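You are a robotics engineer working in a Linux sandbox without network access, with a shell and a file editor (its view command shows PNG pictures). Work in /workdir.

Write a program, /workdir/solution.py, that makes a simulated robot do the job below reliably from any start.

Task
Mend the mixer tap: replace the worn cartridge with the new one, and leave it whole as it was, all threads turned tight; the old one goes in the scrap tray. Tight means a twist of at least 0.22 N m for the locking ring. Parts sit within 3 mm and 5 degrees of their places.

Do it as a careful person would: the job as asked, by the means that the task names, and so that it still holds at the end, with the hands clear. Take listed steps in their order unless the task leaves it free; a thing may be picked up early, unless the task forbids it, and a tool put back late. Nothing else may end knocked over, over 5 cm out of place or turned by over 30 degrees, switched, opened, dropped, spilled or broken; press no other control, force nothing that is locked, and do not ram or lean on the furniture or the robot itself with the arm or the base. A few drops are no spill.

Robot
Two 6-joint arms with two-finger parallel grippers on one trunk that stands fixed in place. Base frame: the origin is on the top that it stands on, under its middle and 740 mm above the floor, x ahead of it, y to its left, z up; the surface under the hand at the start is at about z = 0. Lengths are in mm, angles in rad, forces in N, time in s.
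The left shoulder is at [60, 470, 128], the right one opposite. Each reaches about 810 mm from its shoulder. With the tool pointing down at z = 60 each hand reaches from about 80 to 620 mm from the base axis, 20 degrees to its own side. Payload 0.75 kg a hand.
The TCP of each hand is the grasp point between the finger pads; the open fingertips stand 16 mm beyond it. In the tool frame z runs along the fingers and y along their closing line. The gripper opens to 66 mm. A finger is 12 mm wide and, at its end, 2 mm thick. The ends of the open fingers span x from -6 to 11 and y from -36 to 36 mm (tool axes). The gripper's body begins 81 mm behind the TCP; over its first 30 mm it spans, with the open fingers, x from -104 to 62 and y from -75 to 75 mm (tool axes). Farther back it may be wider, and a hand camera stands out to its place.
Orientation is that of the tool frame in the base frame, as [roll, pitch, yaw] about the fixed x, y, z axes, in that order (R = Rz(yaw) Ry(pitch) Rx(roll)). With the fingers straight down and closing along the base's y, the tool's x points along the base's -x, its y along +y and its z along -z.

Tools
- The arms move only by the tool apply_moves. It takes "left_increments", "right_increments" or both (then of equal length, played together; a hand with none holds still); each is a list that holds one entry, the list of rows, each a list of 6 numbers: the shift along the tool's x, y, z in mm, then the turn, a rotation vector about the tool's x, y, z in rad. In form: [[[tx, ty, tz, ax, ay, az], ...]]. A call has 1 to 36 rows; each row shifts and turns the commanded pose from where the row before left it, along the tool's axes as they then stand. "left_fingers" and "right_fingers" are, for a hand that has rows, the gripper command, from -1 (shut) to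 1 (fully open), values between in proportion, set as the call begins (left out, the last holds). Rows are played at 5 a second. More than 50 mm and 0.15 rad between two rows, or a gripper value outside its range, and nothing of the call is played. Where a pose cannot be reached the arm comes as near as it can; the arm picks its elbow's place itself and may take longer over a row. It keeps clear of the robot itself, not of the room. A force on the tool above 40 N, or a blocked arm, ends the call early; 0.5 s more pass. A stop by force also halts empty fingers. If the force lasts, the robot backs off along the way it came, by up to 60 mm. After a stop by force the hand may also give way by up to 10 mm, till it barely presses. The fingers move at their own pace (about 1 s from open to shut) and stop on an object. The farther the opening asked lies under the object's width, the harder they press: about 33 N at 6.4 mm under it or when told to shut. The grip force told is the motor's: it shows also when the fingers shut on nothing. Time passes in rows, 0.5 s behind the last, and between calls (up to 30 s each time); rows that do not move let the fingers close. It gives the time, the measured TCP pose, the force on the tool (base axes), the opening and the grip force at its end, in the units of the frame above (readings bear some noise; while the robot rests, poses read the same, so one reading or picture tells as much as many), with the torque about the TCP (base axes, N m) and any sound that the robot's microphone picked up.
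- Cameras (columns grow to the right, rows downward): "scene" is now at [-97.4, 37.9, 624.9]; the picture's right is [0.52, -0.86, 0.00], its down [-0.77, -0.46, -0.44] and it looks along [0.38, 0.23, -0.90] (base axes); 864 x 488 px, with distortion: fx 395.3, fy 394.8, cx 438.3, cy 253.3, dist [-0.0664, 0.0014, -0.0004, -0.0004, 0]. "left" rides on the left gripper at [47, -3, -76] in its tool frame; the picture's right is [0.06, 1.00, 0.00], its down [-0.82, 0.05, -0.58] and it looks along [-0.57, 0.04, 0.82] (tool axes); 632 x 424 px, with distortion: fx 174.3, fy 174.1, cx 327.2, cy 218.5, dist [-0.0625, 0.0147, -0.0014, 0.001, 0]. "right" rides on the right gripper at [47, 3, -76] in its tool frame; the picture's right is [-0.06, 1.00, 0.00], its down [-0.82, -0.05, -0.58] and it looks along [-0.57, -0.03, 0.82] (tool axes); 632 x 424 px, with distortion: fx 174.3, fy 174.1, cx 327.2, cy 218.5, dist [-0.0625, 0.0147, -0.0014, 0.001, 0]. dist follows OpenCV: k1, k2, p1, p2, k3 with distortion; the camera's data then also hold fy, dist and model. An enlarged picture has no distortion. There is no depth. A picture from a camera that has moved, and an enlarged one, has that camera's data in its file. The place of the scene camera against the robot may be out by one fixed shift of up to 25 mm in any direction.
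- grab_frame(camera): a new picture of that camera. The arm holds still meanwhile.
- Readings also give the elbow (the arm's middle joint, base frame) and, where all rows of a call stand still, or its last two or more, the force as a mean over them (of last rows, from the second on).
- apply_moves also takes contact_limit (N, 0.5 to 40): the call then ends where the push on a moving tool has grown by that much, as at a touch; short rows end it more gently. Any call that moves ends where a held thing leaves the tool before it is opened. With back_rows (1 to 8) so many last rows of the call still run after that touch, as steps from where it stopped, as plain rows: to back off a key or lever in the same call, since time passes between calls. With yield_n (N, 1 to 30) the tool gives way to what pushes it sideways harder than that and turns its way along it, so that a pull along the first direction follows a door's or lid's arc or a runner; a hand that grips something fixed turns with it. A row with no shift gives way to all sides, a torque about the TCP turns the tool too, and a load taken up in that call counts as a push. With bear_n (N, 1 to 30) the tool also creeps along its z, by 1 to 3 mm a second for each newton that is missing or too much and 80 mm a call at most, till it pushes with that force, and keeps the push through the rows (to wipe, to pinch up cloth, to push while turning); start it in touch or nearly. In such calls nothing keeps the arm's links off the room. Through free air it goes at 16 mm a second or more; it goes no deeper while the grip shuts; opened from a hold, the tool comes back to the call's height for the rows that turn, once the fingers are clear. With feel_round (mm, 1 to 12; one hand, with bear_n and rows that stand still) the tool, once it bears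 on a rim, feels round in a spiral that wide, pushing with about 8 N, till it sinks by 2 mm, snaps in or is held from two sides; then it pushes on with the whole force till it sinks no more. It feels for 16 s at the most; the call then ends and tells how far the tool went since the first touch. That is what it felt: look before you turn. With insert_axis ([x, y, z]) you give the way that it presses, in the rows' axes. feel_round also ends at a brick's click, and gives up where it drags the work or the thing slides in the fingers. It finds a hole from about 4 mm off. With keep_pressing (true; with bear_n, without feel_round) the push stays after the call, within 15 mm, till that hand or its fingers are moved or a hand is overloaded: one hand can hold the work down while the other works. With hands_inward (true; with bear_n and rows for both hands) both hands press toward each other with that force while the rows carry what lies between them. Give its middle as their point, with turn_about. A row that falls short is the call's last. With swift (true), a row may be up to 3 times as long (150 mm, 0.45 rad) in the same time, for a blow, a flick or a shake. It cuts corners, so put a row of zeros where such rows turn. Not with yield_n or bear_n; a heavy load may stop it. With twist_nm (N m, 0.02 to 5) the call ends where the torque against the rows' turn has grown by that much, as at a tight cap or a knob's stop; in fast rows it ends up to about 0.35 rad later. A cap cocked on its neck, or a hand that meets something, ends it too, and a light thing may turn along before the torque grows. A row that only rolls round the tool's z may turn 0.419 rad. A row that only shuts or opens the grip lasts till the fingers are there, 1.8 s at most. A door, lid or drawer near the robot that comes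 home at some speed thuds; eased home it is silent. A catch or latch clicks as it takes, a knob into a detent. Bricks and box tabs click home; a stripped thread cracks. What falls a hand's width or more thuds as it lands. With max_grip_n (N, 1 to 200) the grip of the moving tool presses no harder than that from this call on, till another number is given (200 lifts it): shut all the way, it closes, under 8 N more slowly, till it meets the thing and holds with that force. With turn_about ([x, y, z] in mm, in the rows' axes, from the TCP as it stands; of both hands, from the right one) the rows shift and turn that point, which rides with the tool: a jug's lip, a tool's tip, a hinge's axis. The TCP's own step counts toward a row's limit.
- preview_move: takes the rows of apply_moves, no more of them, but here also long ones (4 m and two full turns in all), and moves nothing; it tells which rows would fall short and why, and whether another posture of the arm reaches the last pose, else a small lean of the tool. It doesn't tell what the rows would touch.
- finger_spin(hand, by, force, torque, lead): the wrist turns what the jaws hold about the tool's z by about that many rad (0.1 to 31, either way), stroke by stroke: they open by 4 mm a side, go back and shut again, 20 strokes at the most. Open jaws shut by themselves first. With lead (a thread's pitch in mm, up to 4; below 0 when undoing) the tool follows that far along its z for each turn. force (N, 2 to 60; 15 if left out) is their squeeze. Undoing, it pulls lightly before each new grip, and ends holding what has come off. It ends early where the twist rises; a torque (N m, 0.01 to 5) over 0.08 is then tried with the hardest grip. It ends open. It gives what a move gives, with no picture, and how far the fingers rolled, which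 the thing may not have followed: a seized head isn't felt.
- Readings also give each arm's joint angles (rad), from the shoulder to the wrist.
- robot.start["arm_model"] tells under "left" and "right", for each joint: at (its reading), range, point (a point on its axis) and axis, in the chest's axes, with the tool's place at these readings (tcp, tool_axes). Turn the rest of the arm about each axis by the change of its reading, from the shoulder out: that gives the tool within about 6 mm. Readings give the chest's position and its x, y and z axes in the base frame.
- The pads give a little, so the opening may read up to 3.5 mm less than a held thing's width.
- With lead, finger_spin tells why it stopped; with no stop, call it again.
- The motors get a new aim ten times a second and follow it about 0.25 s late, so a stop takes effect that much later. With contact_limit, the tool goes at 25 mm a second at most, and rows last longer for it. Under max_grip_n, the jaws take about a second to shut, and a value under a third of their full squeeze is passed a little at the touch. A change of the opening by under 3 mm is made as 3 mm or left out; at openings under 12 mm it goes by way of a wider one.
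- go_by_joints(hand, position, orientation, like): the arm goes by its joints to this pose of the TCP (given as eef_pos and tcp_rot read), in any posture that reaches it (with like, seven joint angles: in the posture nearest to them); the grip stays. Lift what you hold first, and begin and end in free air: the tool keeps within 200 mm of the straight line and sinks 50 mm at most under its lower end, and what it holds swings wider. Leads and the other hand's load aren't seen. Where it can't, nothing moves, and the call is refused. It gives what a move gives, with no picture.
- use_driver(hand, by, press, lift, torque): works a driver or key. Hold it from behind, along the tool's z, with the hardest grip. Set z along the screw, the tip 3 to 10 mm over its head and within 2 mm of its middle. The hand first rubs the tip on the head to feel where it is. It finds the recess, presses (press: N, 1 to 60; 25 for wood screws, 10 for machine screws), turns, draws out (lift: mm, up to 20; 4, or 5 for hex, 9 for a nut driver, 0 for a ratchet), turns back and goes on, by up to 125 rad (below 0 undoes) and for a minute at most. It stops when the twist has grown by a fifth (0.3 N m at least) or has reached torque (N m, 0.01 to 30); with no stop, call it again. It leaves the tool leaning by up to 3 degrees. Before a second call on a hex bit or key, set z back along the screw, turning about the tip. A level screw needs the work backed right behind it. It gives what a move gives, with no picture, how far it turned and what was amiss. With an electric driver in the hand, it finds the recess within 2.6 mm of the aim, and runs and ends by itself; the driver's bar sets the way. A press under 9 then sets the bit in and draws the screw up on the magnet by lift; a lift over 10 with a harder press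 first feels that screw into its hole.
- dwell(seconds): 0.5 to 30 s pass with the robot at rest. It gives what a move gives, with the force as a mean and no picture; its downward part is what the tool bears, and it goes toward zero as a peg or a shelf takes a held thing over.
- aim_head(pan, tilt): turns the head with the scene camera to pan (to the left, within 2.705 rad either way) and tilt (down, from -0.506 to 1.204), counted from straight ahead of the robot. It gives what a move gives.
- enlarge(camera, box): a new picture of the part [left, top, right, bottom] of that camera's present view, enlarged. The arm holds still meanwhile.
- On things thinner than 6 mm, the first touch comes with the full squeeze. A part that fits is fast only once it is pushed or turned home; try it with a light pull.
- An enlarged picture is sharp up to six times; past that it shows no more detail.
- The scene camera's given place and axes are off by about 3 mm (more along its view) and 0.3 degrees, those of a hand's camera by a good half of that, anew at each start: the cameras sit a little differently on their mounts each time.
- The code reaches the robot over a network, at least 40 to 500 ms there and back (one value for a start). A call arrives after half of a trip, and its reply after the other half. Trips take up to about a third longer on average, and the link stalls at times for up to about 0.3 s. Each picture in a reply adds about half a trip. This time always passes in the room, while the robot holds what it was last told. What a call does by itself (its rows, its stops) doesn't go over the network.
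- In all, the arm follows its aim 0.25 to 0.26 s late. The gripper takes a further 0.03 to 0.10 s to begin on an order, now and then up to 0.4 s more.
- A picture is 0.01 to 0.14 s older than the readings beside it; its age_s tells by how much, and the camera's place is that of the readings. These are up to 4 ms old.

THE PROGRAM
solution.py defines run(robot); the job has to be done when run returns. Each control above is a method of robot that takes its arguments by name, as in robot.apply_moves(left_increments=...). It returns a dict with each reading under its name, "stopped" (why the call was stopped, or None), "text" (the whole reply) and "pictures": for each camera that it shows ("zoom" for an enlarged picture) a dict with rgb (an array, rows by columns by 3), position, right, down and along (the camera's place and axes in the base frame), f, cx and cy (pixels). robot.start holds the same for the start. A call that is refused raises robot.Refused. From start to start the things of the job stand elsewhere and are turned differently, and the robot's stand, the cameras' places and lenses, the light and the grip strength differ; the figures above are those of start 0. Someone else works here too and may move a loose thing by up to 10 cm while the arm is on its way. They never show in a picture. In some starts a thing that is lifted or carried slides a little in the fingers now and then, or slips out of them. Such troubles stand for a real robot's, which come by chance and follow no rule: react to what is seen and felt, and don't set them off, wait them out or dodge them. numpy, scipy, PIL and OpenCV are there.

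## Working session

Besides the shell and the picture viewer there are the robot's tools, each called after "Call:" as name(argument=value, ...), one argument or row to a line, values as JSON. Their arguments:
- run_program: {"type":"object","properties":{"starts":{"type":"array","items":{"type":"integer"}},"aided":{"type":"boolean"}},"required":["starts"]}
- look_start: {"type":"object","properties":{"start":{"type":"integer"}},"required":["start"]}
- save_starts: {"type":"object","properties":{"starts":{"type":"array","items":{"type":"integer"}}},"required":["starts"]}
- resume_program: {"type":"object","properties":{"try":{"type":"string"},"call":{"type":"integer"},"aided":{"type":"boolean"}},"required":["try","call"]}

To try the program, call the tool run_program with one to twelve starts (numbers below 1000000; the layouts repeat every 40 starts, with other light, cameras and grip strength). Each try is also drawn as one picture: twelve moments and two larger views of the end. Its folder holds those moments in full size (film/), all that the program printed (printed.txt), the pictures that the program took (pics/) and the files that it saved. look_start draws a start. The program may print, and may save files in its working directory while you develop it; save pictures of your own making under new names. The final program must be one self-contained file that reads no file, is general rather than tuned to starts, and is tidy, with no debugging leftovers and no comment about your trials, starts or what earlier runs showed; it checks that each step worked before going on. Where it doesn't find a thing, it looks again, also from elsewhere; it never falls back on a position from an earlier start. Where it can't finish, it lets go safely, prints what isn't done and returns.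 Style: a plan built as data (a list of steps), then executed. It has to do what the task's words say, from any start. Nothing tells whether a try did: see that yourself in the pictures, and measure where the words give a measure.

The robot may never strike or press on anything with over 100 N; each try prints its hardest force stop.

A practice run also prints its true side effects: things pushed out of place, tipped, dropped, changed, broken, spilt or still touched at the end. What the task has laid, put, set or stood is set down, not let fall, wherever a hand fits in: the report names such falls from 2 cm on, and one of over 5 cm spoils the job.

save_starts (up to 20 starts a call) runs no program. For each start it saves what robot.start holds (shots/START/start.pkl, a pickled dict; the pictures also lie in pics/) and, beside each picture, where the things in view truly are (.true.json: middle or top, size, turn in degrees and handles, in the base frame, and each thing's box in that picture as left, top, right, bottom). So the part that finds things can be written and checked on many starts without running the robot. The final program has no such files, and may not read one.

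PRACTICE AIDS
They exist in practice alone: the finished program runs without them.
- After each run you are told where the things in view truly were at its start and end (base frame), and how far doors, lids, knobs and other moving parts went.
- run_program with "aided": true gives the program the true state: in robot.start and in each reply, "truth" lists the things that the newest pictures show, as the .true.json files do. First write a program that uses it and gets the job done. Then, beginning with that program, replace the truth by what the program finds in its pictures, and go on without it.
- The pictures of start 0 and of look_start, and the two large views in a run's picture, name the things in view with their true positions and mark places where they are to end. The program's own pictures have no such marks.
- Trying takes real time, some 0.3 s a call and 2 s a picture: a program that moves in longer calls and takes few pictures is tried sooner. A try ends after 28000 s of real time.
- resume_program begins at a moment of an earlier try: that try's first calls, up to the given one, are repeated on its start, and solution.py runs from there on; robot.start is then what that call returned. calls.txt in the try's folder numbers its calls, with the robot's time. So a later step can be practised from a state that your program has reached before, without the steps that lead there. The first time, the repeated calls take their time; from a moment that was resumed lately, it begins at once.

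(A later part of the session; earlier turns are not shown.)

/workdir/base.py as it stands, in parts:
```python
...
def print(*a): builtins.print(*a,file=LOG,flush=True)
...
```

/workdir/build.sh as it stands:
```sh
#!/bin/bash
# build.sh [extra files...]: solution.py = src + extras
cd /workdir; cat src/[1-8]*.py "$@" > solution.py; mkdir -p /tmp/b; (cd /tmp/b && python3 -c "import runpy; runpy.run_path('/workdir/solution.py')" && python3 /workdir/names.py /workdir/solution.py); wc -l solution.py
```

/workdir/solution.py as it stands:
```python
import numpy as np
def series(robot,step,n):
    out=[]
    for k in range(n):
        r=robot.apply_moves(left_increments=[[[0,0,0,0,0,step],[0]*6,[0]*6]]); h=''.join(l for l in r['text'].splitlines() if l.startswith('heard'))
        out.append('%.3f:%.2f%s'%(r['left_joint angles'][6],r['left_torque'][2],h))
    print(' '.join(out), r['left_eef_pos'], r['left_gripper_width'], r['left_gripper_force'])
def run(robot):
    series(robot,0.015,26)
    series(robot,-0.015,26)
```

Call:
resume_program(
  try="056_start342",
  call=344,
)

```text
start 342: the program ran to its end; ended at 536 s after 52 calls; force stops 0; side effects: mx ring is still touched; picture: runs/062_start342/film.png
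truly, at the start (base frame, mm): new cartridge middle [151.0, 155.0, 34.0], turned -48.0 degrees; locking ring middle [320.0, 20.0, 141.0], turned -90.0 degrees; tap lever middle [320.0, 58.0, 177.0], turned -90.0 degrees; tray top [322.0, 299.0, 4.0], turned -81.0 degrees; scrap tray middle [322.0, 299.0, 13.0], turned -81.0 degrees
truly, at the end (base frame, mm): new cartridge middle [319.0, 19.0, 146.0], turned 90.0 degrees; locking ring middle [320.0, 20.0, 141.0], turned -135.0 degrees; tap lever middle [190.0, 307.0, 23.0], turned -103.0 degrees; worn cartridge middle [330.0, 297.0, 38.0], turned -78.0 degrees; tray top [322.0, 299.0, 4.0], turned -81.0 degrees; leaflet middle [612.0, -25.0, 133.0], turned -71.0 degrees; scrap tray middle [322.0, 299.0, 13.0], turned -81.0 degrees
-0.265:0.18 -0.267:0.41 -0.271:0.53 -0.283:0.56 -0.305:0.53 -0.318:0.51 -0.330:0.54 -0.351:0.50 -0.367:0.45 -0.386:0.40 -0.396:0.41 -0.426:0.23 -0.440:0.22 -0.452:0.22 -0.473:0.21 -0.487:0.21 -0.499:0.19 -0.504:0.37 -0.515:0.45 -0.525:0.54 -0.538:0.52 -0.552:0.59 -0.562:0.69 -0.572:0.72 -0.586:0.73 -0.599:0.76 [318.8, 19.0, 147.8] 51.3 28.3
-0.602:0.48 -0.604:0.27 -0.604:0.03 -0.604:-0.11 -0.602:-0.32 -0.599:-0.48 -0.592:-0.68 -0.579:-0.73 -0.560:-0.66 -0.546:-0.60 -0.517:-0.46 -0.501:-0.43 -0.478:-0.31 -0.459:-0.23 -0.433:-0.10 -0.415:-0.08 -0.405:-0.07 -0.382:-0.05 -0.370:-0.09 -0.361:-0.05 -0.344:-0.12 -0.325:-0.06 -0.318:-0.07 -0.300:-0.08 -0.281:-0.05 -0.272:-0.05 [318.7, 18.6, 147.8] 51.3 27.9
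```

Call:
resume_program(
  try="056_start338",
  call=378,
)

```text
start 338: the program ran to its end; ended at 594 s after 52 calls; force stops 0; side effects: mx ring is still touched; picture: runs/063_start338/film.png
truly, at the start (base frame, mm): new cartridge middle [240.0, 222.0, 34.0], turned 131.0 degrees; locking ring middle [320.0, 20.0, 141.0], turned -90.0 degrees; tap lever middle [320.0, 58.0, 177.0], turned -90.0 degrees; tray top [224.0, 399.0, 4.0], turned -115.0 degrees; scrap tray middle [224.0, 399.0, 13.0], turned -115.0 degrees; leaflet middle [563.0, 120.0, 133.0], turned -86.0 degrees
truly, at the end (base frame, mm): new cartridge middle [319.0, 20.0, 146.0], turned -91.0 degrees; locking ring middle [320.0, 20.0, 141.0], turned -169.0 degrees; tap lever middle [146.0, 187.0, 23.0], turned -100.0 degrees; worn cartridge middle [239.0, 430.0, 38.0], turned -36.0 degrees; tray top [224.0, 399.0, 4.0], turned -115.0 degrees; leaflet middle [563.0, 120.0, 133.0], turned -86.0 degrees; scrap tray middle [224.0, 399.0, 13.0], turned -115.0 degrees
-0.442:0.11 -0.443:0.39 -0.447:0.45 -0.459:0.50 -0.478:0.56 -0.483:0.59 -0.496:0.58 -0.515:0.60 -0.524:0.60 -0.546:0.60 -0.555:0.65 -0.572:0.67 -0.585:0.70 -0.600:0.66 -0.611:0.70 -0.632:0.61 -0.649:0.67 -0.665:0.55 -0.674:0.68 -0.693:0.59 -0.710:0.65 -0.717:0.64 -0.735:0.65 -0.750:0.67 -0.784:0.37 -0.803:0.29 [321.2, 24.3, 145.5] 51.5 22.6
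-0.803:0.18 -0.803:-0.08 -0.803:-0.33 -0.794:-0.34 -0.777:-0.42 -0.770:-0.50 -0.754:-0.54 -0.738:-0.56 -0.726:-0.58 -0.714:-0.60 -0.702:-0.57 -0.688:-0.57 -0.672:-0.63 -0.667:-0.68 -0.649:-0.66 -0.628:-0.60 -0.600:-0.49 -0.586:-0.38 -0.564:-0.31 -0.538:-0.19 -0.522:-0.12 -0.508:-0.11 -0.490:-0.11 -0.478:-0.09 -0.466:-0.12 -0.447:-0.12 [319.1, 26.7, 145.8] 50.8 26.5
```

```bash
cd /workdir && ./build.sh dev_tail.py dev_fall.py 2>&1 | tail -3; cat dev_tail.py dev_fall.py; cat tw.py
```

```text
2408 solution.py


# ================= development harness (not part of the final program)
import pickle as _pickle, sys as _sys, time as _time, traceback as _tb
np.set_printoptions(precision=2, suppress=True, linewidth=200)
_log = open('log.txt', 'w'); _G = {'n': 0, 'truth': {}, 'clock': 0, 'views': [], 'job': None, 'matches': []}
def log(*a): print(*a, file=_log, flush=True)
def _who(skip=2):
    names = []; f = _sys._getframe(skip)
    while f and f.f_code.co_name not in ('run', '_run', '<module>', 'attempt'):
        names.append(f.f_code.co_name); f = f.f_back
    return '/'.join(n for n in names[::-1] if not n.startswith('_') and not n.startswith('<'))
class _Rec:
    def __init__(s, robot):
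        s._r = robot; s.start = robot.start; s.Refused = robot.Refused; s.f = open('rec.pkl', 'wb'); s.keep('start', {}, robot.start, '')
    def keep(s, name, kw, r, who):
        d = {k: v for k, v in r.items() if k != 'pictures'}
        d['pictures'] = {c: {k: v for k, v in p.items() if k != 'rgb'} for c, p in r.get('pictures', {}).items()}
        _pickle.dump((name, kw, d, who), s.f); s.f.flush(); _G['clock'] = r.get('clock', _G['clock']); _G['reply'] = r
        if r.get('truth') and name not in ('apply_moves',):
            tr = r['truth']; lists = [tr] if isinstance(tr, list) else [v['things'] if isinstance(v, dict) else v for v in tr.values()]
            for L in lists:
                for t in L:
                    if isinstance(t, dict) and 'centre' in t: _G['truth'][t['name']] = t
    def __getattr__(s, name):
        def call(**kw):
            r = getattr(s._r, name)(**kw); _G['n'] += 1; s.keep(name, kw, r, _who())
            if name == 'preview_move' and 'every row is in reach' not in r['text']: log('   preview:', r['text'][:300])
            return r
        return call
_play0 = Hand._play
def _play(self, rows, **options):
    ok = _play0(self, rows, **options); t = self.tool; job = _G['job']; p = t[:3, 3]
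    if job.tap is not None and length(p[:2] - job.tap[:2, 3]) < 40: p = placed(inverse(job.tap), p)
    log('%4d %6.1f %s %-44s p%7.1f%7.1f%7.1f tilt%4.1f q6%5.2f F%5.1f%5.1f%6.1f tw%5.2f w%5.1f %s %s' % (_G['n'], _G['clock'], self.side[0], _who()[-44:], *p, np.degrees(np.arccos(min(1, -t[2, 2]))), self.angles[5], *self.force, self.twist, self.width, self.stopped or '', self.heard[:90]))
    return ok
Hand._play = _play
_look0 = Eye.look
def _look(self, points=None):
    view = _look0(self, points); job = _G['job']; hand = self if isinstance(self, Hand) else None; view.n = _G['n']
    _G['views'].append(dict(n=_G['n'], who=_who(2), pose=view.pose, angles=view.angles, tool=hand and hand.tool, width=hand and hand.width, mount=hand and hand.mount, side=self.side, truth=dict(_G['truth']), tap=job.tap, wood=self.wood, places={p.name: v for p, v in job.places.items()}, held=hand and hand.held))
    _pickle.dump(_G['views'], open('views.pkl', 'wb')); log('%4d        picture %s %s' % (_G['n'], self.side, _who(2)))
    return view
Eye.look = _look
def _wrap(name):
    f0 = getattr(Match, name)
    def _f(self, *a):
        t = _time.process_time(); self.share = 0; pose = f0(self, *a); guess = a[0] if name == 'standing' else a[0] @ a[1]
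        _G['matches'].append(dict(n=self.view.n, kind=name, part=self.part.name, args=a, pose=pose, share=self.share, who=_who(2))); _pickle.dump(_G['matches'], open('matches.pkl', 'wb'))
        text = 'none'
        if pose is not None:
            d = inverse(guess) @ pose; text = 'at %s off %s turn %s' % (pose[:3, 3].round(1), d[:3, 3].round(1), np.degrees(rotation_vector(d)).round(1))
            if _who(2).endswith('on_tap'): d = inverse(_G['job'].seat(self.part)) @ pose; text = 'seat %s turn %s' % (d[:3, 3].round(1), np.degrees(rotation_vector(d)).round(1))
            if name == 'in_fingers': text += ' held %s' % (inverse(a[0]) @ pose)[:3, 3].round(1)
        log('%4d        MATCH %s %s share %.2f %s (%.1f s)' % (self.view.n, _who(2), self.part.name, self.share, text, _time.process_time() - t))
        return pose
    setattr(Match, name, _f)
_wrap('standing'); _wrap('in_fingers')
_init0 = Job.__init__
def _init(self, robot): _G['job'] = self; _init0(self, robot)
Job.__init__ = _init
_ag0 = Calibration.agreeing
def _ag(c):
    a = _ag0(c)
    if len(c.sights) >= 4: log('CAL dq', np.degrees(c.values[:5]), 'mount', c.values[5:8], np.degrees(c.values[8:11]), 'lift %.1f' % c.values[14], 'tap', c.tap[:2, 3], '%.1f' % np.degrees(yaw_of(c.tap)), 'agree', a, len(c.sights))
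    return a
Calibration.agreeing = _ag
_ref0 = Match.refine
def _ref(self, *a):
    pose, share = _ref0(self, *a); self.share = max(getattr(self, 'share', 0), share); return pose, share
Match.refine = _ref
_tray0 = Job.see_tray
def _tray(self, views):
    ok = _tray0(self, views); log('TRAY', len(views), ok, None if self.tray is None else (self.tray[:2, 3], round(np.degrees(yaw_of(self.tray))))); return ok
Job.see_tray = _tray
_ti0 = Trouble.__init__
def _ti(self, *a): _ti0(self, *a); log('%4d        TROUBLE %s: %s' % (_G['n'], _who(2), a[0]))
Trouble.__init__ = _ti
_at0 = attempt
def attempt(robot, action, *a):
    def _traced(*a):
        try: action(*a)
        except ValueError: log(_tb.format_exc()); print('VALUEERROR', _tb.format_exc()[-500:]); raise
    return _at0(robot, _traced, *a)
_af0 = Calibration.add_fingers
def _af(c, view): _af0(c, view); log('FINGERS', c.hand.side, c.fingers and np.sum(np.abs(c.fingers[0].misses(c.hand.mount)) < 1.2), c.values[5:8])
Calibration.add_fingers = _af
_run0 = run
def run(robot):
    t = _time.time()
    try: _run0(_Rec(robot))
    except Exception: log(_tb.format_exc()); print(_tb.format_exc()[-600:])
    print('calls', _G['n'], 'clock', _G['clock'], 'real %.0f' % (_time.time() - t), 'MB', __import__('resource').getrusage(0).ru_maxrss // 1024)

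# ================= development: log the recovery of fallen parts
TRUE_NAMES = {'lever': 'tap lever'}
def true_of(job, part):
    t = _G['truth'].get(TRUE_NAMES.get(part.name, part.name))
    if t is None or 'tap0' not in _G: return np.zeros(3), None
    place = np.array(t['centre'], float); place[:2] += job.tap[:2, 3] - _G['tap0']
    return place, t.get('tilt')
_fn0 = Job.find_new
def _fn(job):
    if 'locking ring' in _G['truth']: _G['tap0'] = np.array(_G['truth']['locking ring']['centre'][:2], float)
    _fn0(job)
PLAN[2] = (PLAN[2][0], _fn)
_lp0 = Job.likely_places
def _lp(self, part):
    for p in _lp0(self, part): log('%4d LIKELY %s' % (_G['n'], part.name), p.round(), 'TRUE', *true_of(self, part)); yield p
Job.likely_places = _lp
_add0 = Sighting.add
def _add(self, hand, reach):
    _add0(self, hand, reach); self.rec = getattr(self, 'rec', []) + [(self.views[-1].n, self.place.copy(), reach)]; self.side = hand.side
Sighting.add = _add
_st0 = Sighting.settle
def _st(self, reach):
    t = _time.process_time(); ok = _st0(self, reach); pose, part = self.pose, self.part; true, tilt = true_of(_G['job'], part)
    _G['matches'].append(dict(n=self.rec[-1][0], kind='fallen', rec=self.rec, part=part.name, slack=self.slack, pose=pose, share=self.score, true=true, tilt=tilt, side=self.side, who=_who(2))); _pickle.dump(_G['matches'], open('matches.pkl', 'wb'))
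    text = 'at %s tilt %.0f low %.1f err %s' % (pose[:3, 3].round(), np.degrees(np.arccos(np.clip(pose[2, 2], -1, 1))), part.lowest(pose), (placed(pose, [38, 0, 22.5] if part is LEVER else [0, 0, part.height / 2]) - true).round())
    log('%4d SEEN%d %s %s near %s score %.2f %s TRUE %s %s (%.0f s)' % (_G['n'], len(self.rec), self.side, part.name, self.place.round(), self.score, text, true.round(), tilt, _time.process_time() - t))
    return ok
Sighting.settle = _st
_fg0 = Job.fallen_grip
def _fg(self, hand, part, pose, pinches, most=4.0):
    t = _time.process_time(); hold = _fg0(self, hand, part, pose, pinches, most)
    if hold is None: log('%4d NO GRIP %s %s most %.1f (%.1f s)' % (_G['n'], 'regular' if pinches is part.pinches else 'makeshift', pose[:3, 3].round(), most, _time.process_time() - t)); return
    grip, pinch, _ = hold; tool = inverse(pose) @ grip
    if pinches is not part.pinches: log('%4d MAKESHIFT %s width %d at %s askew %.0f in tap %s' % (_G['n'], part.name, pinch.width, placed(tool, [0, 0, 6]).round(), np.degrees(np.arcsin(min(1, abs(tool[2, 1])))), placed(inverse(self.tap), pose[:3, 3]).round()))
    if most > 3: log('%4d GRIPGAP roomy %.0f snug %.0f' % (_G['n'], *(clearance(grip, pinch.opening, self.obstacles(part), b) for b in (ROOMY, SNUG))))
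    log('%4d GRIP%s slant %.0f side %.0f swing %.0f lean %.0f height %.1f q %s' % (_G['n'], '?' * int(most < 3), *np.degrees(np.arccos(np.clip([-grip[2, 2], np.sqrt(1 - grip[2, 1] ** 2), -tool[2, 2], part.landing(inverse(tool))[2, 2]], -1, 1))), hand_height(grip, pinch.opening) - part.lowest(pose), hand.true.solve(grip))); return hold
Job.fallen_grip = _fg
import glob,re,sys,numpy as np
for d in sorted(d for r in sys.argv[1:] for d in glob.glob('runs/%s_*'%r)):
    L=[l for l in open(d+'/log.txt')]
    T=[(float(re.search(r'q6 ?(-?[\d.]+)',l)[1]),float(re.search(r'tw ?(-?[\d.]+)',l)[1])) for l in L if 'fit_ring/tighten/roll' in l]
    T=np.array(T); free=T[(T[:,1]>-0.2),1]
    heard=set(w for l in L for w in re.findall(r'heard: (.*)',l))
    print(d[5:],'final %.2f free %.2f (90%% %.2f) n %d'%(-T[-1,1],-np.median(free),-np.percentile(free,10),len(T)),'last',T[-4:,0],T[-4:,1],heard)
```

Call:
run_program(
  starts=[343,344,345,346,360,361,362,363],
)

```text
start 343: the program ran to its end; ended at 491 s after 441 calls; force stops 0; side effects: none; picture: runs/064_start343/film.png
truly, at the start (base frame, mm): new cartridge middle [41.0, 232.0, 34.0], turned 155.0 degrees; locking ring middle [170.0, -30.0, 141.0], turned -90.0 degrees; tap lever middle [170.0, 8.0, 177.0], turned -90.0 degrees; tray top [204.0, 261.0, 4.0], turned -60.0 degrees; scrap tray middle [204.0, 261.0, 13.0], turned -60.0 degrees; leaflet middle [415.0, 114.0, 133.0], turned -95.0 degrees
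truly, at the end (base frame, mm): new cartridge middle [169.0, -29.0, 146.0], turned -90.0 degrees; locking ring middle [170.0, -30.0, 141.0], turned 172.0 degrees; tap lever middle [170.0, 8.0, 177.0], turned -90.0 degrees; worn cartridge middle [203.0, 269.0, 38.0], turned -29.0 degrees; tray top [204.0, 261.0, 4.0], turned -60.0 degrees; scrap tray middle [204.0, 261.0, 13.0], turned -60.0 degrees; leaflet middle [415.0, 114.0, 133.0], turned -95.0 degrees
The tap is mended.
calls 441 clock 491.0 real 416 MB 239

start 344: the program ran to its end; ended at 555 s after 417 calls; force stops 0; side effects: none; picture: runs/064_start344/film.png
truly, at the start (base frame, mm): new cartridge middle [123.0, 109.0, 34.0], turned 38.0 degrees; locking ring middle [220.0, 20.0, 141.0], turned -90.0 degrees; tap lever middle [220.0, 58.0, 177.0], turned -90.0 degrees; tray top [212.0, 316.0, 4.0], turned -83.0 degrees; scrap tray middle [212.0, 316.0, 13.0], turned -83.0 degrees; leaflet middle [465.0, 127.0, 133.0], turned -93.0 degrees
truly, at the end (base frame, mm): new cartridge middle [220.0, 19.0, 146.0], turned -90.0 degrees; locking ring middle [220.0, 20.0, 141.0], turned -167.0 degrees; tap lever middle [220.0, 58.0, 177.0], turned -90.0 degrees; worn cartridge middle [215.0, 315.0, 38.0], turned 10.0 degrees; tray top [212.0, 316.0, 4.0], turned -83.0 degrees; scrap tray middle [212.0, 316.0, 13.0], turned -83.0 degrees; leaflet middle [465.0, 127.0, 133.0], turned -93.0 degrees
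The tap is mended.
calls 417 clock 555.3 real 458 MB 239

start 345: the program ran to its end; ended at 525 s after 430 calls; force stops 0; side effects: none; picture: runs/064_start345/film.png
truly, at the start (base frame, mm): new cartridge middle [209.0, 85.0, 34.0], turned -120.0 degrees; locking ring middle [80.0, 180.0, 141.0], turned 90.0 degrees; tap lever middle [80.0, 142.0, 177.0], turned 90.0 degrees; tray top [293.0, -45.0, 4.0], turned 112.0 degrees; shelf stud box middle [290.0, -470.0, 14.0], turned 8.0 degrees
truly, at the end (base frame, mm): locking ring middle [80.0, 180.0, 141.0], turned 19.0 degrees; tap lever middle [80.0, 142.0, 177.0], turned 90.0 degrees; worn cartridge middle [292.0, -48.0, 38.0], turned 110.0 degrees; tray top [293.0, -45.0, 4.0], turned 112.0 degrees; shelf stud box middle [290.0, -470.0, 14.0], turned 8.0 degrees
The tap is mended.
calls 430 clock 524.7 real 440 MB 239

start 346: the program ran to its end; ended at 666 s after 499 calls; force stops 0; side effects: none; picture: runs/064_start346/film.png
truly, at the start (base frame, mm): new cartridge middle [195.0, 53.0, 34.0], turned 161.0 degrees; locking ring middle [80.0, 180.0, 141.0], turned 90.0 degrees; tap lever middle [80.0, 142.0, 177.0], turned 90.0 degrees; tray top [90.0, -126.0, 4.0], turned -6.0 degrees; shelf stud box middle [290.0, -470.0, 14.0], turned 8.0 degrees
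truly, at the end (base frame, mm): new cartridge middle [80.0, 181.0, 146.0], turned 90.0 degrees; locking ring middle [80.0, 180.0, 141.0], turned 13.0 degrees; tap lever middle [80.0, 142.0, 177.0], turned 91.0 degrees; worn cartridge middle [106.0, -139.0, 38.0], turned -67.0 degrees; tray top [90.0, -126.0, 4.0], turned -6.0 degrees; shelf stud box middle [290.0, -470.0, 14.0], turned 8.0 degrees
The tap is mended.
calls 499 clock 666.2 real 523 MB 239

start 360: the program ran to its end; ended at 571 s after 515 calls; force stops 2, the hardest at 40 N; side effects: none; picture: runs/064_start360/film.png
truly, at the start (base frame, mm): new cartridge middle [401.0, 157.0, 34.0], turned 57.0 degrees; locking ring middle [320.0, 20.0, 141.0], turned -90.0 degrees; tap lever middle [320.0, 58.0, 177.0], turned -90.0 degrees; tray top [227.0, 398.0, 4.0], turned -119.0 degrees; scrap tray middle [227.0, 398.0, 13.0], turned -119.0 degrees; leaflet middle [577.0, 167.0, 133.0], turned -85.0 degrees
truly, at the end (base frame, mm): new cartridge middle [320.0, 20.0, 146.0], turned 90.0 degrees; locking ring middle [320.0, 20.0, 141.0], turned 149.0 degrees; tap lever middle [320.0, 58.0, 177.0], turned -91.0 degrees; worn cartridge middle [225.0, 411.0, 38.0], turned -36.0 degrees; tray top [227.0, 398.0, 4.0], turned -119.0 degrees; scrap tray middle [227.0, 398.0, 13.0], turned -119.0 degrees; shelf stud box middle [110.0, 670.0, 14.0], turned -172.0 degrees
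Trouble: the new cartridge does not go in.
The tap is mended.
calls 515 clock 570.8 real 477 MB 239

start 361: the program ran to its end; ended at 679 s after 487 calls; force stops 0; side effects: none; picture: runs/064_start361/film.png
truly, at the start (base frame, mm): new cartridge middle [260.0, -45.0, 34.0], turned 21.0 degrees; locking ring middle [130.0, 130.0, 141.0], turned 90.0 degrees; tap lever middle [130.0, 92.0, 177.0], turned 90.0 degrees; tray top [115.0, -262.0, 4.0], turned 89.0 degrees; shelf stud box middle [340.0, -520.0, 14.0], turned 8.0 degrees; scrap tray middle [115.0, -262.0, 13.0], turned 89.0 degrees
truly, at the end (base frame, mm): new cartridge middle [130.0, 130.0, 146.0], turned 90.0 degrees; locking ring middle [130.0, 130.0, 141.0], turned 17.0 degrees; tap lever middle [130.0, 92.0, 177.0], turned 90.0 degrees; worn cartridge middle [129.0, -273.0, 38.0], turned -175.0 degrees; tray top [115.0, -262.0, 4.0], turned 89.0 degrees; shelf stud box middle [340.0, -520.0, 14.0], turned 8.0 degrees; scrap tray middle [115.0, -262.0, 13.0], turned 89.0 degrees
The tap is mended.
calls 487 clock 678.7 real 539 MB 239

start 362: the program ran to its end; ended at 464 s after 412 calls; force stops 0; side effects: none; picture: runs/064_start362/film.png
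truly, at the start (base frame, mm): new cartridge middle [186.0, 109.0, 34.0], turned -157.0 degrees; locking ring middle [320.0, 20.0, 141.0], turned -90.0 degrees; tap lever middle [320.0, 58.0, 177.0], turned -90.0 degrees; tray top [257.0, 315.0, 4.0], turned 1.0 degrees; scrap tray middle [257.0, 315.0, 13.0], turned 1.0 degrees; leaflet middle [578.0, 78.0, 133.0], turned -77.0 degrees
truly, at the end (base frame, mm): new cartridge middle [320.0, 20.0, 146.0], turned -90.0 degrees; locking ring middle [320.0, 20.0, 141.0], turned -166.0 degrees; tap lever middle [320.0, 58.0, 177.0], turned -90.0 degrees; worn cartridge middle [247.0, 331.0, 38.0], turned 12.0 degrees; tray top [257.0, 315.0, 4.0], turned 1.0 degrees; scrap tray middle [257.0, 315.0, 13.0], turned 1.0 degrees; shelf stud box middle [110.0, 670.0, 14.0], turned -172.0 degrees
The tap is mended.
calls 412 clock 464.0 real 399 MB 239

start 363: the program ran to its end; ended at 568 s after 415 calls; force stops 1, the hardest at 40 N; side effects: none; picture: runs/064_start363/film.png
truly, at the start (base frame, mm): new cartridge middle [165.0, 53.0, 34.0], turned -118.0 degrees; locking ring middle [320.0, 20.0, 141.0], turned -90.0 degrees; tap lever middle [320.0, 58.0, 177.0], turned -90.0 degrees; tray top [161.0, 272.0, 4.0], turned 89.0 degrees; scrap tray middle [161.0, 272.0, 13.0], turned 89.0 degrees; leaflet middle [552.0, 92.0, 133.0], turned -72.0 degrees
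truly, at the end (base frame, mm): new cartridge middle [319.0, 21.0, 146.0], turned -90.0 degrees; locking ring middle [320.0, 20.0, 141.0], turned -148.0 degrees; tap lever middle [320.0, 58.0, 177.0], turned -90.0 degrees; worn cartridge middle [163.0, 286.0, 38.0], turned -77.0 degrees; tray top [161.0, 272.0, 4.0], turned 89.0 degrees; scrap tray middle [161.0, 272.0, 13.0], turned 89.0 degrees; shelf stud box middle [110.0, 670.0, 14.0], turned -172.0 degrees
The tap is mended.
calls 415 clock 568.3 real 462 MB 243
```

```bash
cd /workdir; python3 tw.py 064; python3 lg.py 064 360 'stopped|TROUBLE' | head -20; python3 lg.py 064 363 'stopped|TROUBLE' | head; cat src/70_job.py | sed -n 1,440p
```

```text
064_start343 final 0.61 free 0.06 (90% 0.09) n 42 last [-0.2  -0.22 -0.25 -0.35] [-0.25 -0.25 -0.19 -0.61] {'snap', 'pop'}
064_start344 final 0.58 free 0.06 (90% 0.09) n 40 last [-0.06 -0.08 -0.11 -0.12] [-0.4  -0.39 -0.49 -0.58] {'snap', 'pop'}
064_start345 final 0.52 free 0.05 (90% 0.10) n 46 last [-0.23 -0.24 -0.26 -0.28] [-0.37 -0.42 -0.52 -0.52] {'snap', 'pop'}
064_start346 final 0.56 free 0.06 (90% 0.09) n 40 last [-0.01 -0.12 -0.14 -0.15] [-0.02 -0.44 -0.5  -0.56] {'snap', 'pop'}
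064_start360 final 0.61 free 0.07 (90% 0.09) n 38 last [ 0.16  0.02 -0.13 -0.23] [-0.05 -0.02 -0.06 -0.61] {'snap', 'pop'}
064_start361 final 0.58 free 0.06 (90% 0.10) n 47 last [-0.46 -0.48 -0.49 -0.51] [-0.4  -0.45 -0.51 -0.58] {'snap', 'pop'}
064_start362 final 0.60 free 0.05 (90% 0.08) n 37 last [ 0.31  0.17  0.03 -0.07] [-0.04 -0.06 -0.13 -0.6 ] {'snap', 'pop'}
064_start363 final 0.62 free 0.06 (90% 0.09) n 38 last [ 0.21  0.08 -0.06 -0.16] [-0.06 -0.01 -0.14 -0.62] {'snap', 'pop'}
49 l ake_off/pull_loose/press p -1.4 0.2 179.6 tilt 0.7 q6-0.56 F 4.8 -7.6 6.1 tw-0.03 w 43.1 STOP the force on the tool passed its limit a 
 248 TROUBLE fit_new: the new cartridge does not go in
509 l fit_lever/push/press p -0.4 0.4 179.3 tilt 0.8 q6-0.58 F 6.1-10.5 5.0 tw-0.01 w 43.1 STOP the force on the tool passed its limit a heard: snap
409 l fit_lever/push/press p -0.1 0.3 179.0 tilt 2.2 q6 2.64 F 5.7 -9.5 5.9 tw-0.03 w 42.9 STOP the force on the tool passed its limit a heard: snap
# ---------------------------------------------------------------- the job

TILTS = [0.0, 0.17, -0.17, 0.34, -0.34, 0.5, -0.5]
PITCH = 2.0 / (2 * np.pi)           # of the ring's thread, per rad
THREAD = 6.0                        # the ring's way from the start of the thread to its seat
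STROKE = 2.7                        # the last joint turns this far to either side on the ring
TIGHT = 0.42                        # N m as read: 0.22, the wrist's own friction and a margin


def best_first(options):
    """The things in pairs of a score and a thing, from the highest score down."""
    return [thing for _, thing in sorted(options, key=lambda option: -option[0])]


class Job:
    def __init__(self, robot):
        self.head = Head(robot)
        self.hands = [Hand(robot, side) for side in ("left", "right")]
        self.hands[0].other, self.hands[1].other = self.hands[::-1]
        self.hand = None            # the one that works at the tap
        self.tap = self.table = self.tray = None
        self.places = {}            # where the parts that are off the tap were last seen
        self.fallen = set()         # those of them that may not stand on their feet, ready to be picked

    def seat(self, part):
        return raised(self.tap, part.seat)

    def lose(self, part, pose):
        """Note that a part has fallen from about this pose."""
        self.places[part] = upright([*pose[:2, 3], 0])
        self.fallen.add(part)

    # -- looking

    def spot(self, eye, part, near, reach):
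        """The pose of a part that stands within reach of a place, as one camera sees it from where it is; or None."""
        rise, lean = (9, 0.01) if eye is self.hand else (24, 0.05)
        whole = eye.look() if reach > 150 else eye.look(part.bounds(near, reach))
        for guess in Match(whole, part).candidates(near, reach, 3):
            pose = Match(eye.look(part.bounds(guess, 25)), part).standing(guess, 8, rise, lean)
            if pose is not None:
                return pose
        return None

    def over(self, hand, place, wrists, back=0):
        """Poses that the hand can go to, with its last joint at these angles, to look down on a place from about that far back."""
        for wrist in wrists:
            options = []
            for distance, berth in product((back, 0), (165, 210)):
                toward = placed(upright(place, hand.yaw_for(place, wrist)), [distance, 0, 0])[:2] - hand.chain.shoulder
                near = hand.chain.shoulder + unit(toward) * np.clip(length(toward), 250, 500)
                near = POST + unit(near - POST) * max(length(near - POST), berth)
                if hand.distance(near) < 560:
                    height = max(TRAVEL + self.table.hurdle(near), place[2] + 62)
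                    options.append(pointing_down([*near, height], hand.yaw_for(near, wrist)))
            options.sort(key=lambda tool: tool[2, 3] > TRAVEL + 40)
            free = (tool for tool in options if clearance(tool, 66, self.table.fixed) > 10 and hand.way_to(tool))
            yield from map(hand.eased, islice(free, 1))

    def lookouts(self, hand, part):
        """Poses of the hand from which a part may be seen, each with a place and a reach to search."""
        if part in self.places:
            near = self.places[part]
            for grip in islice(self.grips(hand, part, near), 1):
                yield backed(grip, TRAVEL - 20 - grip[2, 3]), near, 125
        seen = self.spot(self.head, part, self.tap, 450)
        places = [pose[:3, 3] for pose in (seen, self.places.get(part)) if pose is not None]
        for place in places + [self.tap[:3, 3], *around(self.tap[:3, 3], 200)[::2]]:
            for tool in self.over(hand, place, (np.pi - 0.3, 1, -1)):
                yield tool, upright([*place[:2], 0]), 220

    def search(self, hand, part):
        for tool, near, reach in self.lookouts(hand, part):
            hand.travel(tool, TRAVEL)
            pose = self.spot(hand, part, near, reach)
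            if pose is not None:
                self.places[part] = pose if hand is self.hand or near[2, 3] > 20 else hand.level_by(pose)
                return
        self.fallen.add(part)
        raise Trouble("the %s is not to be found" % part.name)

    def see_on_tap(self, part, wrist=None):
        """The pose of a part on the tap in the frame of its seat, or None. With a wrist angle, the hand goes there first."""
        hand, seat = self.hand, self.seat(part)
        for change in (0, 1.0):
            if wrist is not None or change:
                wrist = hand.angles[5] if wrist is None else wrist
                tool = part.grip_at(seat, self.yaw_on_tap(wrist - change * np.sign(wrist + 0.01)))
                hand.travel(part.above(tool, 12), TRAVEL if length((hand.tool - seat)[:2, 3]) > 15 else 0)
            pose = Match(hand.look(part.bounds(raised(seat, 8), 18)), part).standing(raised(seat, 9), 3, 15)
            if pose is not None:
                return inverse(seat) @ pose
        return None

    def is_on_tap(self, part):
        """Whether a part is on the tap. If it left the fingers there, this is looked at."""
        if part not in self.places:
            return True
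        if self.hand.part is part or length((self.places[part] - self.tap)[:2, 3]) > 40:
            return False
        self.use(self.hand)
        self.hand.fingers(part.opening)
        self.hand.travel(pointing_down([*self.tap[:2, 3], TRAVEL + 5], self.hand.yaw_for(self.tap[:2, 3], 0)), TRAVEL)
        if self.see_on_tap(part) is None:
            return False
        del self.places[part]
        self.fallen.discard(part)
        return True

    def is_seated(self, part, play):
        """Whether a part is seen on the tap, the right way round and no more than play over its seat."""
        seen = self.see_on_tap(part, None if length((self.hand.tool - self.tap)[:2, 3]) < 15 else 0)
        if seen is None:
            self.lose(part, self.tap)
            return False
        return seen[2, 3] < play and (part is not LEVER or abs(yaw_of(seen)) < 0.065)

    def check_hold(self, hand):
        """Measure how the part lies in the fingers now. False if that cannot be seen."""
        part = hand.part
        for margin in (12, 30):
            pose = Match(hand.look(part.bounds(hand.tool @ hand.held, margin)), part).in_fingers(hand.tool, hand.held)
            if pose is not None:
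                hand.held = inverse(hand.tool) @ pose
                return True
            hand.feel_hold()
        return False

    def see_tray(self, views):
        near, reach = (self.tap, 600) if self.tray is None else (self.tray, 160)
        for view in views:
            tray = tray_in(view, self.tap, near, reach)
            if tray is not None:
                self.tray = tray
                return True
        return False

    def see_tray_under(self, hand):
        view = hand.look()
        if hand.part is not None:
            view.cover(balls_at(hand.tool @ hand.held, hand.part.balls))
        return self.see_tray([view])

    # -- choosing

    def obstacles(self, but):
        loose = [balls_at(pose, part.balls) for part, pose in self.places.items() if part is not but]
        return np.vstack([self.table.fixed, *loose])

    def grips(self, hand, part, pose):
        """The tool poses in which the hand can take a part from where it stands, the best first."""
        obstacles, found = self.obstacles(part), []
        obstacles = obstacles[(length(obstacles[:, :2] - pose[:2, 3]) < 260) & (obstacles[:, 2] > pose[2, 3] - 15)]
        obstacles = np.vstack([obstacles, [0, 0, -1e3, 0]])
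        for tilt in TILTS:
            for yaw in part.grip_yaws:
                grip = part.grip_at(pose, yaw, tilt)
                gap = min(clearance(grip, part.opening, obstacles), 22,
                          10 + rod_clearance(placed(pose, [0, 0, 2 * part.radius]), -grip[:3, 2], part.radius, obstacles))
                wrist = wrapped(yaw_of(grip) - hand.yaw_for(grip[:2, 3], 0))
                if gap > 0 and abs(wrist) < 2.95:
                    useless = part is LEVER and not self.seats(part, inverse(grip) @ pose)
                    found.append((gap - part.tilt_cost * abs(tilt) - abs(wrist) - 6 * part.blindness(yaw) - 15 * useless, grip))
        return (grip for grip in best_first(found) if hand.gets_to(grip))

    def can_take(self, hand, part):
        self.use(hand)
        return next(self.grips(hand, part, self.places[part]), None) is not None

    def parking(self, part, hands):
        """Free places on the table that these hands reach, the best first."""
        self.table.update(self.head.survey())
        obstacles, nearest = (self.obstacles(None), 300) if part in self.fallen else (self.obstacles(part), 220)
        places = self.table.plan.points[::4, ::4].reshape(-1, 3)
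        room = np.minimum(self.table.room(places), cKDTree(obstacles[:, :2]).query(places[:, :2])[0] - 25)
        score = np.minimum(room, 95) - 0.1 * length(places - self.tap[:3, 3]) - 0.3 * np.maximum(200 - length(places[:, :2] - POST), 0)
        score -= 0.5 * self.table.hurdle(places) + 0.2 * self.table.hurdle((places + self.tap[:3, 3]) / 2)
        for distance in (hand.distance(places) for hand in hands):
            score -= 0.2 * np.maximum(distance - 430, 0) + np.maximum(nearest - distance, 0)
            score -= 1e3 * ((distance < 220) | (distance > 565) | (room < 45))
        return [places[k] for k in np.argsort(-score)[:60] if score[k] > -500]

    def tray_places(self):
        """Places on the tray's floor, from its middle outward."""
        return placed(self.tray, sorted(([x, y, 0] for x in span(30, 15) for y in span(12, 12)), key=length))

    def in_tray(self, place, margin):
        return self.tray is not None and bool(np.all(np.abs(placed(inverse(self.tray), place)[:2]) < TRAY - margin))

    def is_scrapped(self, pose):
        return self.in_tray(placed(pose, WORN.middle), 15)

    def stance(self, hand, part, held, places, landing=None):
        """The best pose for putting down a part, held like this, at the first of these places that has room for it."""
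        obstacles, landing = self.obstacles(part), part.landing(held) if landing is None else landing
        nearest, lean = cKDTree(obstacles[:, :2]), lean_of(landing)
        for least, place in product((12, 3), places):
            found = []
            for wrist in np.arange(-2.4, 2.5, 0.4):
                pose = upright(place, hand.yaw_for(place, wrist) - yaw_of(landing @ inverse(held))) @ landing
                tool, own = pose @ inverse(held), balls_at(pose, part.balls)
                gap = min(clearance(tool, part.opening, obstacles), rod_clearance(place, [0, 0, 1], part.radius, obstacles) + 4, 40)
                if place[2] == 0:
                    gap = min(gap, (self.table.room(own) - own[:, 3]).min(), (nearest.query(own[:, :2])[0] - own[:, 3] - 25).min())
                if gap > least:
                    handy = pose[:2, 2] @ unit(hand.chain.shoulder - place[:2])     # lying with its top toward the arm
                    found.append((gap + 20 * handy - 2 * abs(wrist - hand.angles[5]) - abs(wrist), pose))
            lying = lean > 1 and least > 3      # it has to be taken up again, in a better grip
            for pose in best_first(found)[:3 if lying else None]:
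                if hand.gets_to(pose @ inverse(held)) and (not lying or self.fallen_grip(self.hand, part, pose, part.pinches, lean - 0.5)):
                    return pose
        return None

    def yaw_on_tap(self, wrist):
        """The tool's yaw against the tap when the last joint stands at wrist."""
        return self.hand.yaw_for(self.tap[:2, 3], wrist) - yaw_of(self.tap)

    def seats(self, part, held):
        """The poses on the tap to which the hand can bring a part that it holds like this."""
        if part is RING:
            yaws = [self.yaw_on_tap(STROKE) - yaw_of(inverse(held))] if held[2, 2] < -0.992 else []
        else:
            yaws = [0] if part is LEVER else [0, np.pi]
        seats = [self.seat(part) @ upright([0, 0, 0], yaw) for yaw in yaws]
        return [seat for seat in seats if all(self.hand.reaches(raised(seat, z) @ inverse(held)) for z in (0, part.clear / 2 - 2.5))]

    # -- handling

    def use(self, hand):
        """Get a hand ready for work: empty, with its camera measured and the other hand out of its way."""
        hand.other.withdraw()
        if hand.part is not None:
            self.put_aside(hand, [hand])
        if not hand.measured:
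            Calibration(hand).add_fingers(hand.look())

    def grasp(self, hand, part, pose, grip):
        """From just above a part at a pose, go down to a grip and shut the fingers."""
        hand.settle(part.above(grip, 8), 0.8)
        if hand.lower(grip, 4, slanting=True):
            if hand.tool[2, 3] > grip[2, 3] + 5:
                raise Trouble("the fingers met something at the %s" % part.name)
            grip = at_height(grip, hand.tool[2, 3] + 2)
        for _ in range(4):
            hand.settle(grip, 0.8, 1.3)
            excess = hand.fingers(0) - part.width
            if abs(excess) < 2.5:
                hand.held, hand.girth = inverse(hand.tool) @ pose, part.width
                return
            if hand.width < 4:
                break
            hand.fingers(part.opening)
            grip = backed(grip, 2 * np.sign(excess))        # the parts are wider toward the foot
        raise Trouble("the fingers missed the %s" % part.name)

    def let_go(self, hand, part):
        hand.fingers(max(part.opening, hand.width + 20))
        hand.part = None
        hand.move(part.above(hand.tool, 12), 6)

    def carry(self, hand, pose):
        """Take the carried part to a pose, and see there how it lies in the fingers."""
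        hand.travel(pose @ inverse(hand.held), TRAVEL + max(0, hand.held[2, 3] - 62))
        return self.check_hold(hand)

    def set_down(self, hand, pose):
        """Stand the carried part, which hangs over a pose, there. One that counts as fallen is left however it lands."""
        part, doubt = hand.part, 24 if hand.part in self.fallen else 10
        hand.move(raised(pose, doubt + 2) @ inverse(hand.held), 6)
        hand.settle(raised(pose, doubt) @ inverse(hand.held), 1.5, 3)
        swings = length(inverse(hand.held)[:2, 3]) > 30         # held by its arm, the lever gives way and no touch is felt
        touched = hand.lower(raised(pose, -4 if swings else -doubt - 2) @ inverse(hand.held), 2)
        if part not in self.fallen and (not touched or (hand.tool @ hand.held)[2, 3] > pose[2, 3] + doubt - 2):
            self.fallen.add(part)
            raise Trouble("the %s did not come down on its foot" % part.name)
        hand.press(0)
        self.places[part] = upright([*(hand.tool @ hand.held)[:2, 3], pose[2, 3]], yaw_of(hand.tool @ hand.held))
        self.let_go(hand, part)

    def put_aside(self, hand, hands, landing=None):
        pose = self.stance(hand, hand.part, hand.held, self.parking(hand.part, hands), landing)
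        if pose is None:
            raise Trouble("there is no room for the %s" % hand.part.name)
        self.carry(hand, raised(pose, 30))
        self.set_down(hand, pose)

    def pick(self, hand, part):
        """Find a part and lift it. False if it has to be looked for again or stands out of this hand's reach."""
        self.use(hand)
        hand.fingers(part.opening)
        self.search(hand, part)
        pose = self.places[part]
        grip = next(self.grips(hand, part, pose), None)
        if grip is None:
            return False
        high = backed(grip, TRAVEL - 20 - grip[2, 3])
        hand.travel(high, 0 if length((high - hand.tool)[:2, 3]) < 20 else TRAVEL)
        hand.move(part.above(grip, 16))
        seen = Match(hand.look(part.bounds(pose, 18)), part).standing(pose, 9, 6, 0.01 if hand is self.hand else 0.03)
        if seen is None:
            hand.move(high)
            return False
        self.places[part] = seen
        turn = wrapped(yaw_of(seen) - yaw_of(pose)) if part is LEVER else 0
        self.grasp(hand, part, seen, upright(seen[:3, 3], turn) @ frame(-pose[:3, 3]) @ grip)
        hand.part = part
        hand.move(backed(hand.tool, 8), 3)
        hand.move(backed(hand.tool, 30 if abs(grip[2, 2]) > 0.995 else 110))
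        self.check_hold(hand)
        return True

    def fetch(self, hand, part):
        """Get a part into this hand from wherever it is, by way of the other hand if need be."""
        other = hand.other
        for _ in range(8):
            if hand.part is part:
                return
            if other.part is part:
                self.put_aside(other, self.hands)
            elif self.is_on_tap(part):
                self.take_off(part)
            elif part in self.fallen:
                self.stand_up(part)
            elif not self.can_take(hand, part) and self.can_take(other, part):
                self.pick(other, part)
            elif not self.pick(hand, part) and not any(self.can_take(each, part) for each in (hand, other)):
                self.fallen.add(part)
        raise Trouble("the %s cannot be picked up" % part.name)

    def grip_on_tap(self, part, wrist):
        """Take hold of a part on the tap, with the last joint as near to wrist as may be. Gives its height over its seat."""
        hand = self.hand
        self.use(hand)
        hand.fingers(part.opening)

        def wrist_for(yaw):
            """The wrist angle that suits the part when it is turned by yaw."""
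            return wrist if part is RING else wrist + wrapped(yaw - self.yaw_on_tap(wrist), np.pi)

        seen = self.see_on_tap(part, wrist_for(0))
        if seen is None:
            raise Trouble("the %s is not to be seen on the tap" % part.name)
        pose = self.seat(part) @ upright([0, 0, seen[2, 3]], yaw_of(seen))
        grip = part.grip_at(at_height(self.tap, pose[2, 3]), self.yaw_on_tap(wrist_for(yaw_of(seen))))
        if length(difference(part.above(grip, 12), hand.tool)[3:]) > 0.1:
            hand.travel(part.above(grip, 12), 0)
        self.grasp(hand, part, pose, grip)
        return seen[2, 3]

    def take_new_hold(self, wrist, rise):
        """Open, swing the last joint round and take hold of the ring, which stands that far over its seat, again."""
        hand, pose = self.hand, raised(self.seat(RING), rise)
        hand.press(0)
        hand.fingers(RING.opening)
        hand.roll(hand.angles[5] - wrist, pace=0.41)
        hand.settle(RING.grip_at(pose, self.yaw_on_tap(wrist)), 1.0, 2.0)
        if abs(hand.fingers(0) - RING.width) > 3:
            raise Trouble("the fingers missed the locking ring")
        hand.held = inverse(hand.tool) @ pose

    def pull_loose(self, part):
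        hand = self.hand
        self.grip_on_tap(part, 0)
        level = hand.tool[2, 3]
        for force in np.arange(1, 30, 1.5):
            hand.press(-force)
            if hand.tool[2, 3] > level + 2.5:
                return
        raise Trouble("the %s does not come off" % part.name)

    def unscrew(self):
        hand = self.hand
        rise = self.grip_on_tap(RING, -STROKE)
        for stroke in range(8):
            start, easing = hand.angles[5], [] if stroke else [0.1] * 5       # a ring that sticks gives way to short turns
            for most in easing + [2 * STROKE / 3] * 3:
                turn = min(STROKE - hand.angles[5], most)
                if not hand.roll(-turn, 0, -PITCH * turn):
                    raise Trouble("the hand was stopped while it turned the locking ring")
            rise = min(rise + PITCH * (hand.angles[5] - start), THREAD)
            if rise > THREAD - 0.6:
                level = hand.tool[2, 3]
                hand.move(raised(hand.tool, 8), 3)
                if hand.tool[2, 3] > level + 4.5:
                    return
            self.take_new_hold(-STROKE, rise)
        raise Trouble("the locking ring does not come off")

    def take_off(self, part):
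        """Loosen a part and lift it clear of the tap."""
        hand = self.hand
        if part is RING:
            self.unscrew()
        else:
            self.pull_loose(part)
        hand.part, self.places[part] = part, self.tap
        clear = upright([*self.tap[:2, 3], part.seat + part.clear], yaw_of(hand.tool @ hand.held))
        if not any(hand.move(clear @ inverse(hand.held), 3) for _ in range(3)):
            raise Trouble("the %s is stuck on the tap" % part.name)
        self.check_hold(hand)

    def bring_over(self, part):
        """Fetch a part and hold it exactly over its seat, just clear of the tap. Gives the tool's pose for the seated part."""
        hand, gap = self.hand, part.clear - 5
        for _ in range(3):
            self.fetch(hand, part)
            seats = self.seats(part, hand.held)
            if seats:
                break
            self.put_aside(hand, [hand])
        else:
            raise Trouble("the %s cannot be brought to its seat in this grip" % part.name)
        seat = min(seats, key=lambda seat: abs(hand.true.solve(seat @ inverse(hand.held))[5]))
        if not self.carry(hand, raised(seat, gap + 6)):
            raise Trouble("it cannot be seen how the %s lies in the fingers" % part.name)
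        hand.settle(raised(seat, gap) @ inverse(hand.held), 0.4)
        return seat @ inverse(hand.held)

    def push(self, most):
        """Push harder and harder. True as soon as the part is heard to snap in."""
        hand, snapped = self.hand, False
        for force in np.arange(3, most + 1, 2):
            hand.press(force)
            snapped = "snap" in hand.heard
            if snapped:
                break
        hand.press(0)
        return snapped

    def leave_on_tap(self, part, play):
        self.places.pop(part, None)
        self.let_go(self.hand, part)
        if not self.is_seated(part, play):
            raise Trouble("the %s does not sit right" % part.name)

    def tighten(self, rise):
        """Turn the ring, which stands that far over its seat, down till the twist is there.

        One reading may be well off, so the readings have to pass the mark by a sum.
        """
```

```bash
cd /workdir && for s in 343 345 360 362; do echo $s; grep 'tighten' runs/064_start$s/log.txt | tail -3 | cut -c1-170; done
cat > solution.py <<'E'
import numpy as np
def series(robot,side,step,n):
    out=[]
    for k in range(n):
        r=robot.apply_moves(**{side+'_increments':[[[0,0,0,0,0,step],[0]*6,[0]*6]]}); h=''.join(l for l in r['text'].splitlines() if l.startswith('heard'))
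        out.append('%.3f:%.2f%s'%(r[side+'_joint angles'][6],r[side+'_torque'][2],h))
    print(' '.join(out), r[side+'_eef_pos'], r[side+'_gripper_width'], r[side+'_gripper_force'])
def run(robot):
    side='left' if robot.start['left_gripper_force']>10 else 'right'
    series(robot,side,-0.015,30)
E
```

```text
343
 374  427.1 l fit_ring/tighten/roll                        p    0.4   -0.4  149.5 tilt 0.2 q6-0.25 F  3.5-14.8  18.0 tw-0.19 w 51.7  
 375  428.1 l fit_ring/tighten/roll                        p    0.7   -0.5  149.1 tilt 0.3 q6-0.35 F  0.3 -5.1  10.5 tw-0.61 w 51.7  
 376  428.9 l fit_ring/tighten/press                       p    0.7   -0.5  149.1 tilt 0.3 q6-0.36 F -0.1 -0.3   0.5 tw 0.15 w 51.4  
345
 358  451.4 l fit_ring/tighten/roll                        p   -1.6    0.2  147.4 tilt 1.1 q6-0.26 F -0.5  0.0   7.7 tw-0.52 w 51.5  
 359  452.3 l fit_ring/tighten/roll                        p   -1.8   -0.1  147.2 tilt 1.1 q6-0.28 F -0.3 -1.0  11.3 tw-0.52 w 51.5  
 360  453.2 l fit_ring/tighten/press                       p   -1.8    0.0  147.2 tilt 1.1 q6-0.28 F  1.4  3.0  -0.2 tw 0.16 w 51.5  
360
 446  504.6 l fit_ring/tighten/roll                        p   -1.0   -0.2  150.8 tilt 0.8 q6-0.13 F  1.7 -3.0  10.2 tw-0.06 w 52.7  
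 447  505.6 l fit_ring/tighten/roll                        p   -1.1   -0.2  150.8 tilt 0.8 q6-0.23 F -2.5  2.2   5.9 tw-0.61 w 52.7  
 448  506.4 l fit_ring/tighten/press                       p   -1.1   -0.2  150.7 tilt 0.6 q6-0.23 F-10.6 16.8  -8.8 tw-0.05 w 52.7  
362
 340  399.8 l fit_ring/tighten/roll                        p   -0.5    0.0  148.1 tilt 0.2 q6 0.03 F -3.7  5.2   5.2 tw-0.13 w 53.0  
 341  400.8 l fit_ring/tighten/roll                        p   -0.5    0.1  148.0 tilt 0.2 q6-0.07 F  1.0 -3.2   7.2 tw-0.60 w 53.0  
 342  401.5 l fit_ring/tighten/press                       p   -0.6    0.1  147.8 tilt 0.2 q6-0.07 F -1.3  6.6  -2.7 tw 0.16 w 53.0  
```

Call:
resume_program(
  try="064_start343",
  call=376,
)

```text
start 343: the program ran to its end; ended at 465 s after 30 calls; force stops 0; side effects: mx ring is still touched; picture: runs/065_start343/film.png
truly, at the start (base frame, mm): new cartridge middle [41.0, 232.0, 34.0], turned 155.0 degrees; locking ring middle [170.0, -30.0, 141.0], turned -90.0 degrees; tap lever middle [170.0, 8.0, 177.0], turned -90.0 degrees; tray top [204.0, 261.0, 4.0], turned -60.0 degrees; scrap tray middle [204.0, 261.0, 13.0], turned -60.0 degrees; leaflet middle [415.0, 114.0, 133.0], turned -95.0 degrees
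truly, at the end (base frame, mm): new cartridge middle [169.0, -29.0, 146.0], turned -90.0 degrees; locking ring middle [170.0, -30.0, 141.0], turned -162.0 degrees; tap lever middle [-76.0, 229.0, 23.0], turned -92.0 degrees; worn cartridge middle [203.0, 269.0, 38.0], turned -29.0 degrees; tray top [204.0, 261.0, 4.0], turned -60.0 degrees; leaflet middle [415.0, 114.0, 133.0], turned -95.0 degrees; scrap tray middle [204.0, 261.0, 13.0], turned -60.0 degrees
-0.358:-0.33 -0.354:-0.42 -0.333:-0.39 -0.312:-0.31 -0.297:-0.23 -0.269:-0.09 -0.248:-0.08 -0.236:-0.01 -0.223:-0.10 -0.206:-0.05 -0.190:-0.05 -0.176:-0.06 -0.161:-0.09 -0.150:-0.11 -0.129:-0.06 -0.115:-0.04 -0.106:-0.05 -0.084:-0.05 -0.072:-0.05 -0.058:-0.09 -0.044:-0.06 -0.021:-0.08 -0.009:-0.08 0.005:-0.04 0.017:-0.06 0.035:-0.06 0.047:-0.08 0.061:-0.03 0.082:-0.09 0.096:-0.04 [165.6, -31.2, 148.4] 51.4 29.0
```

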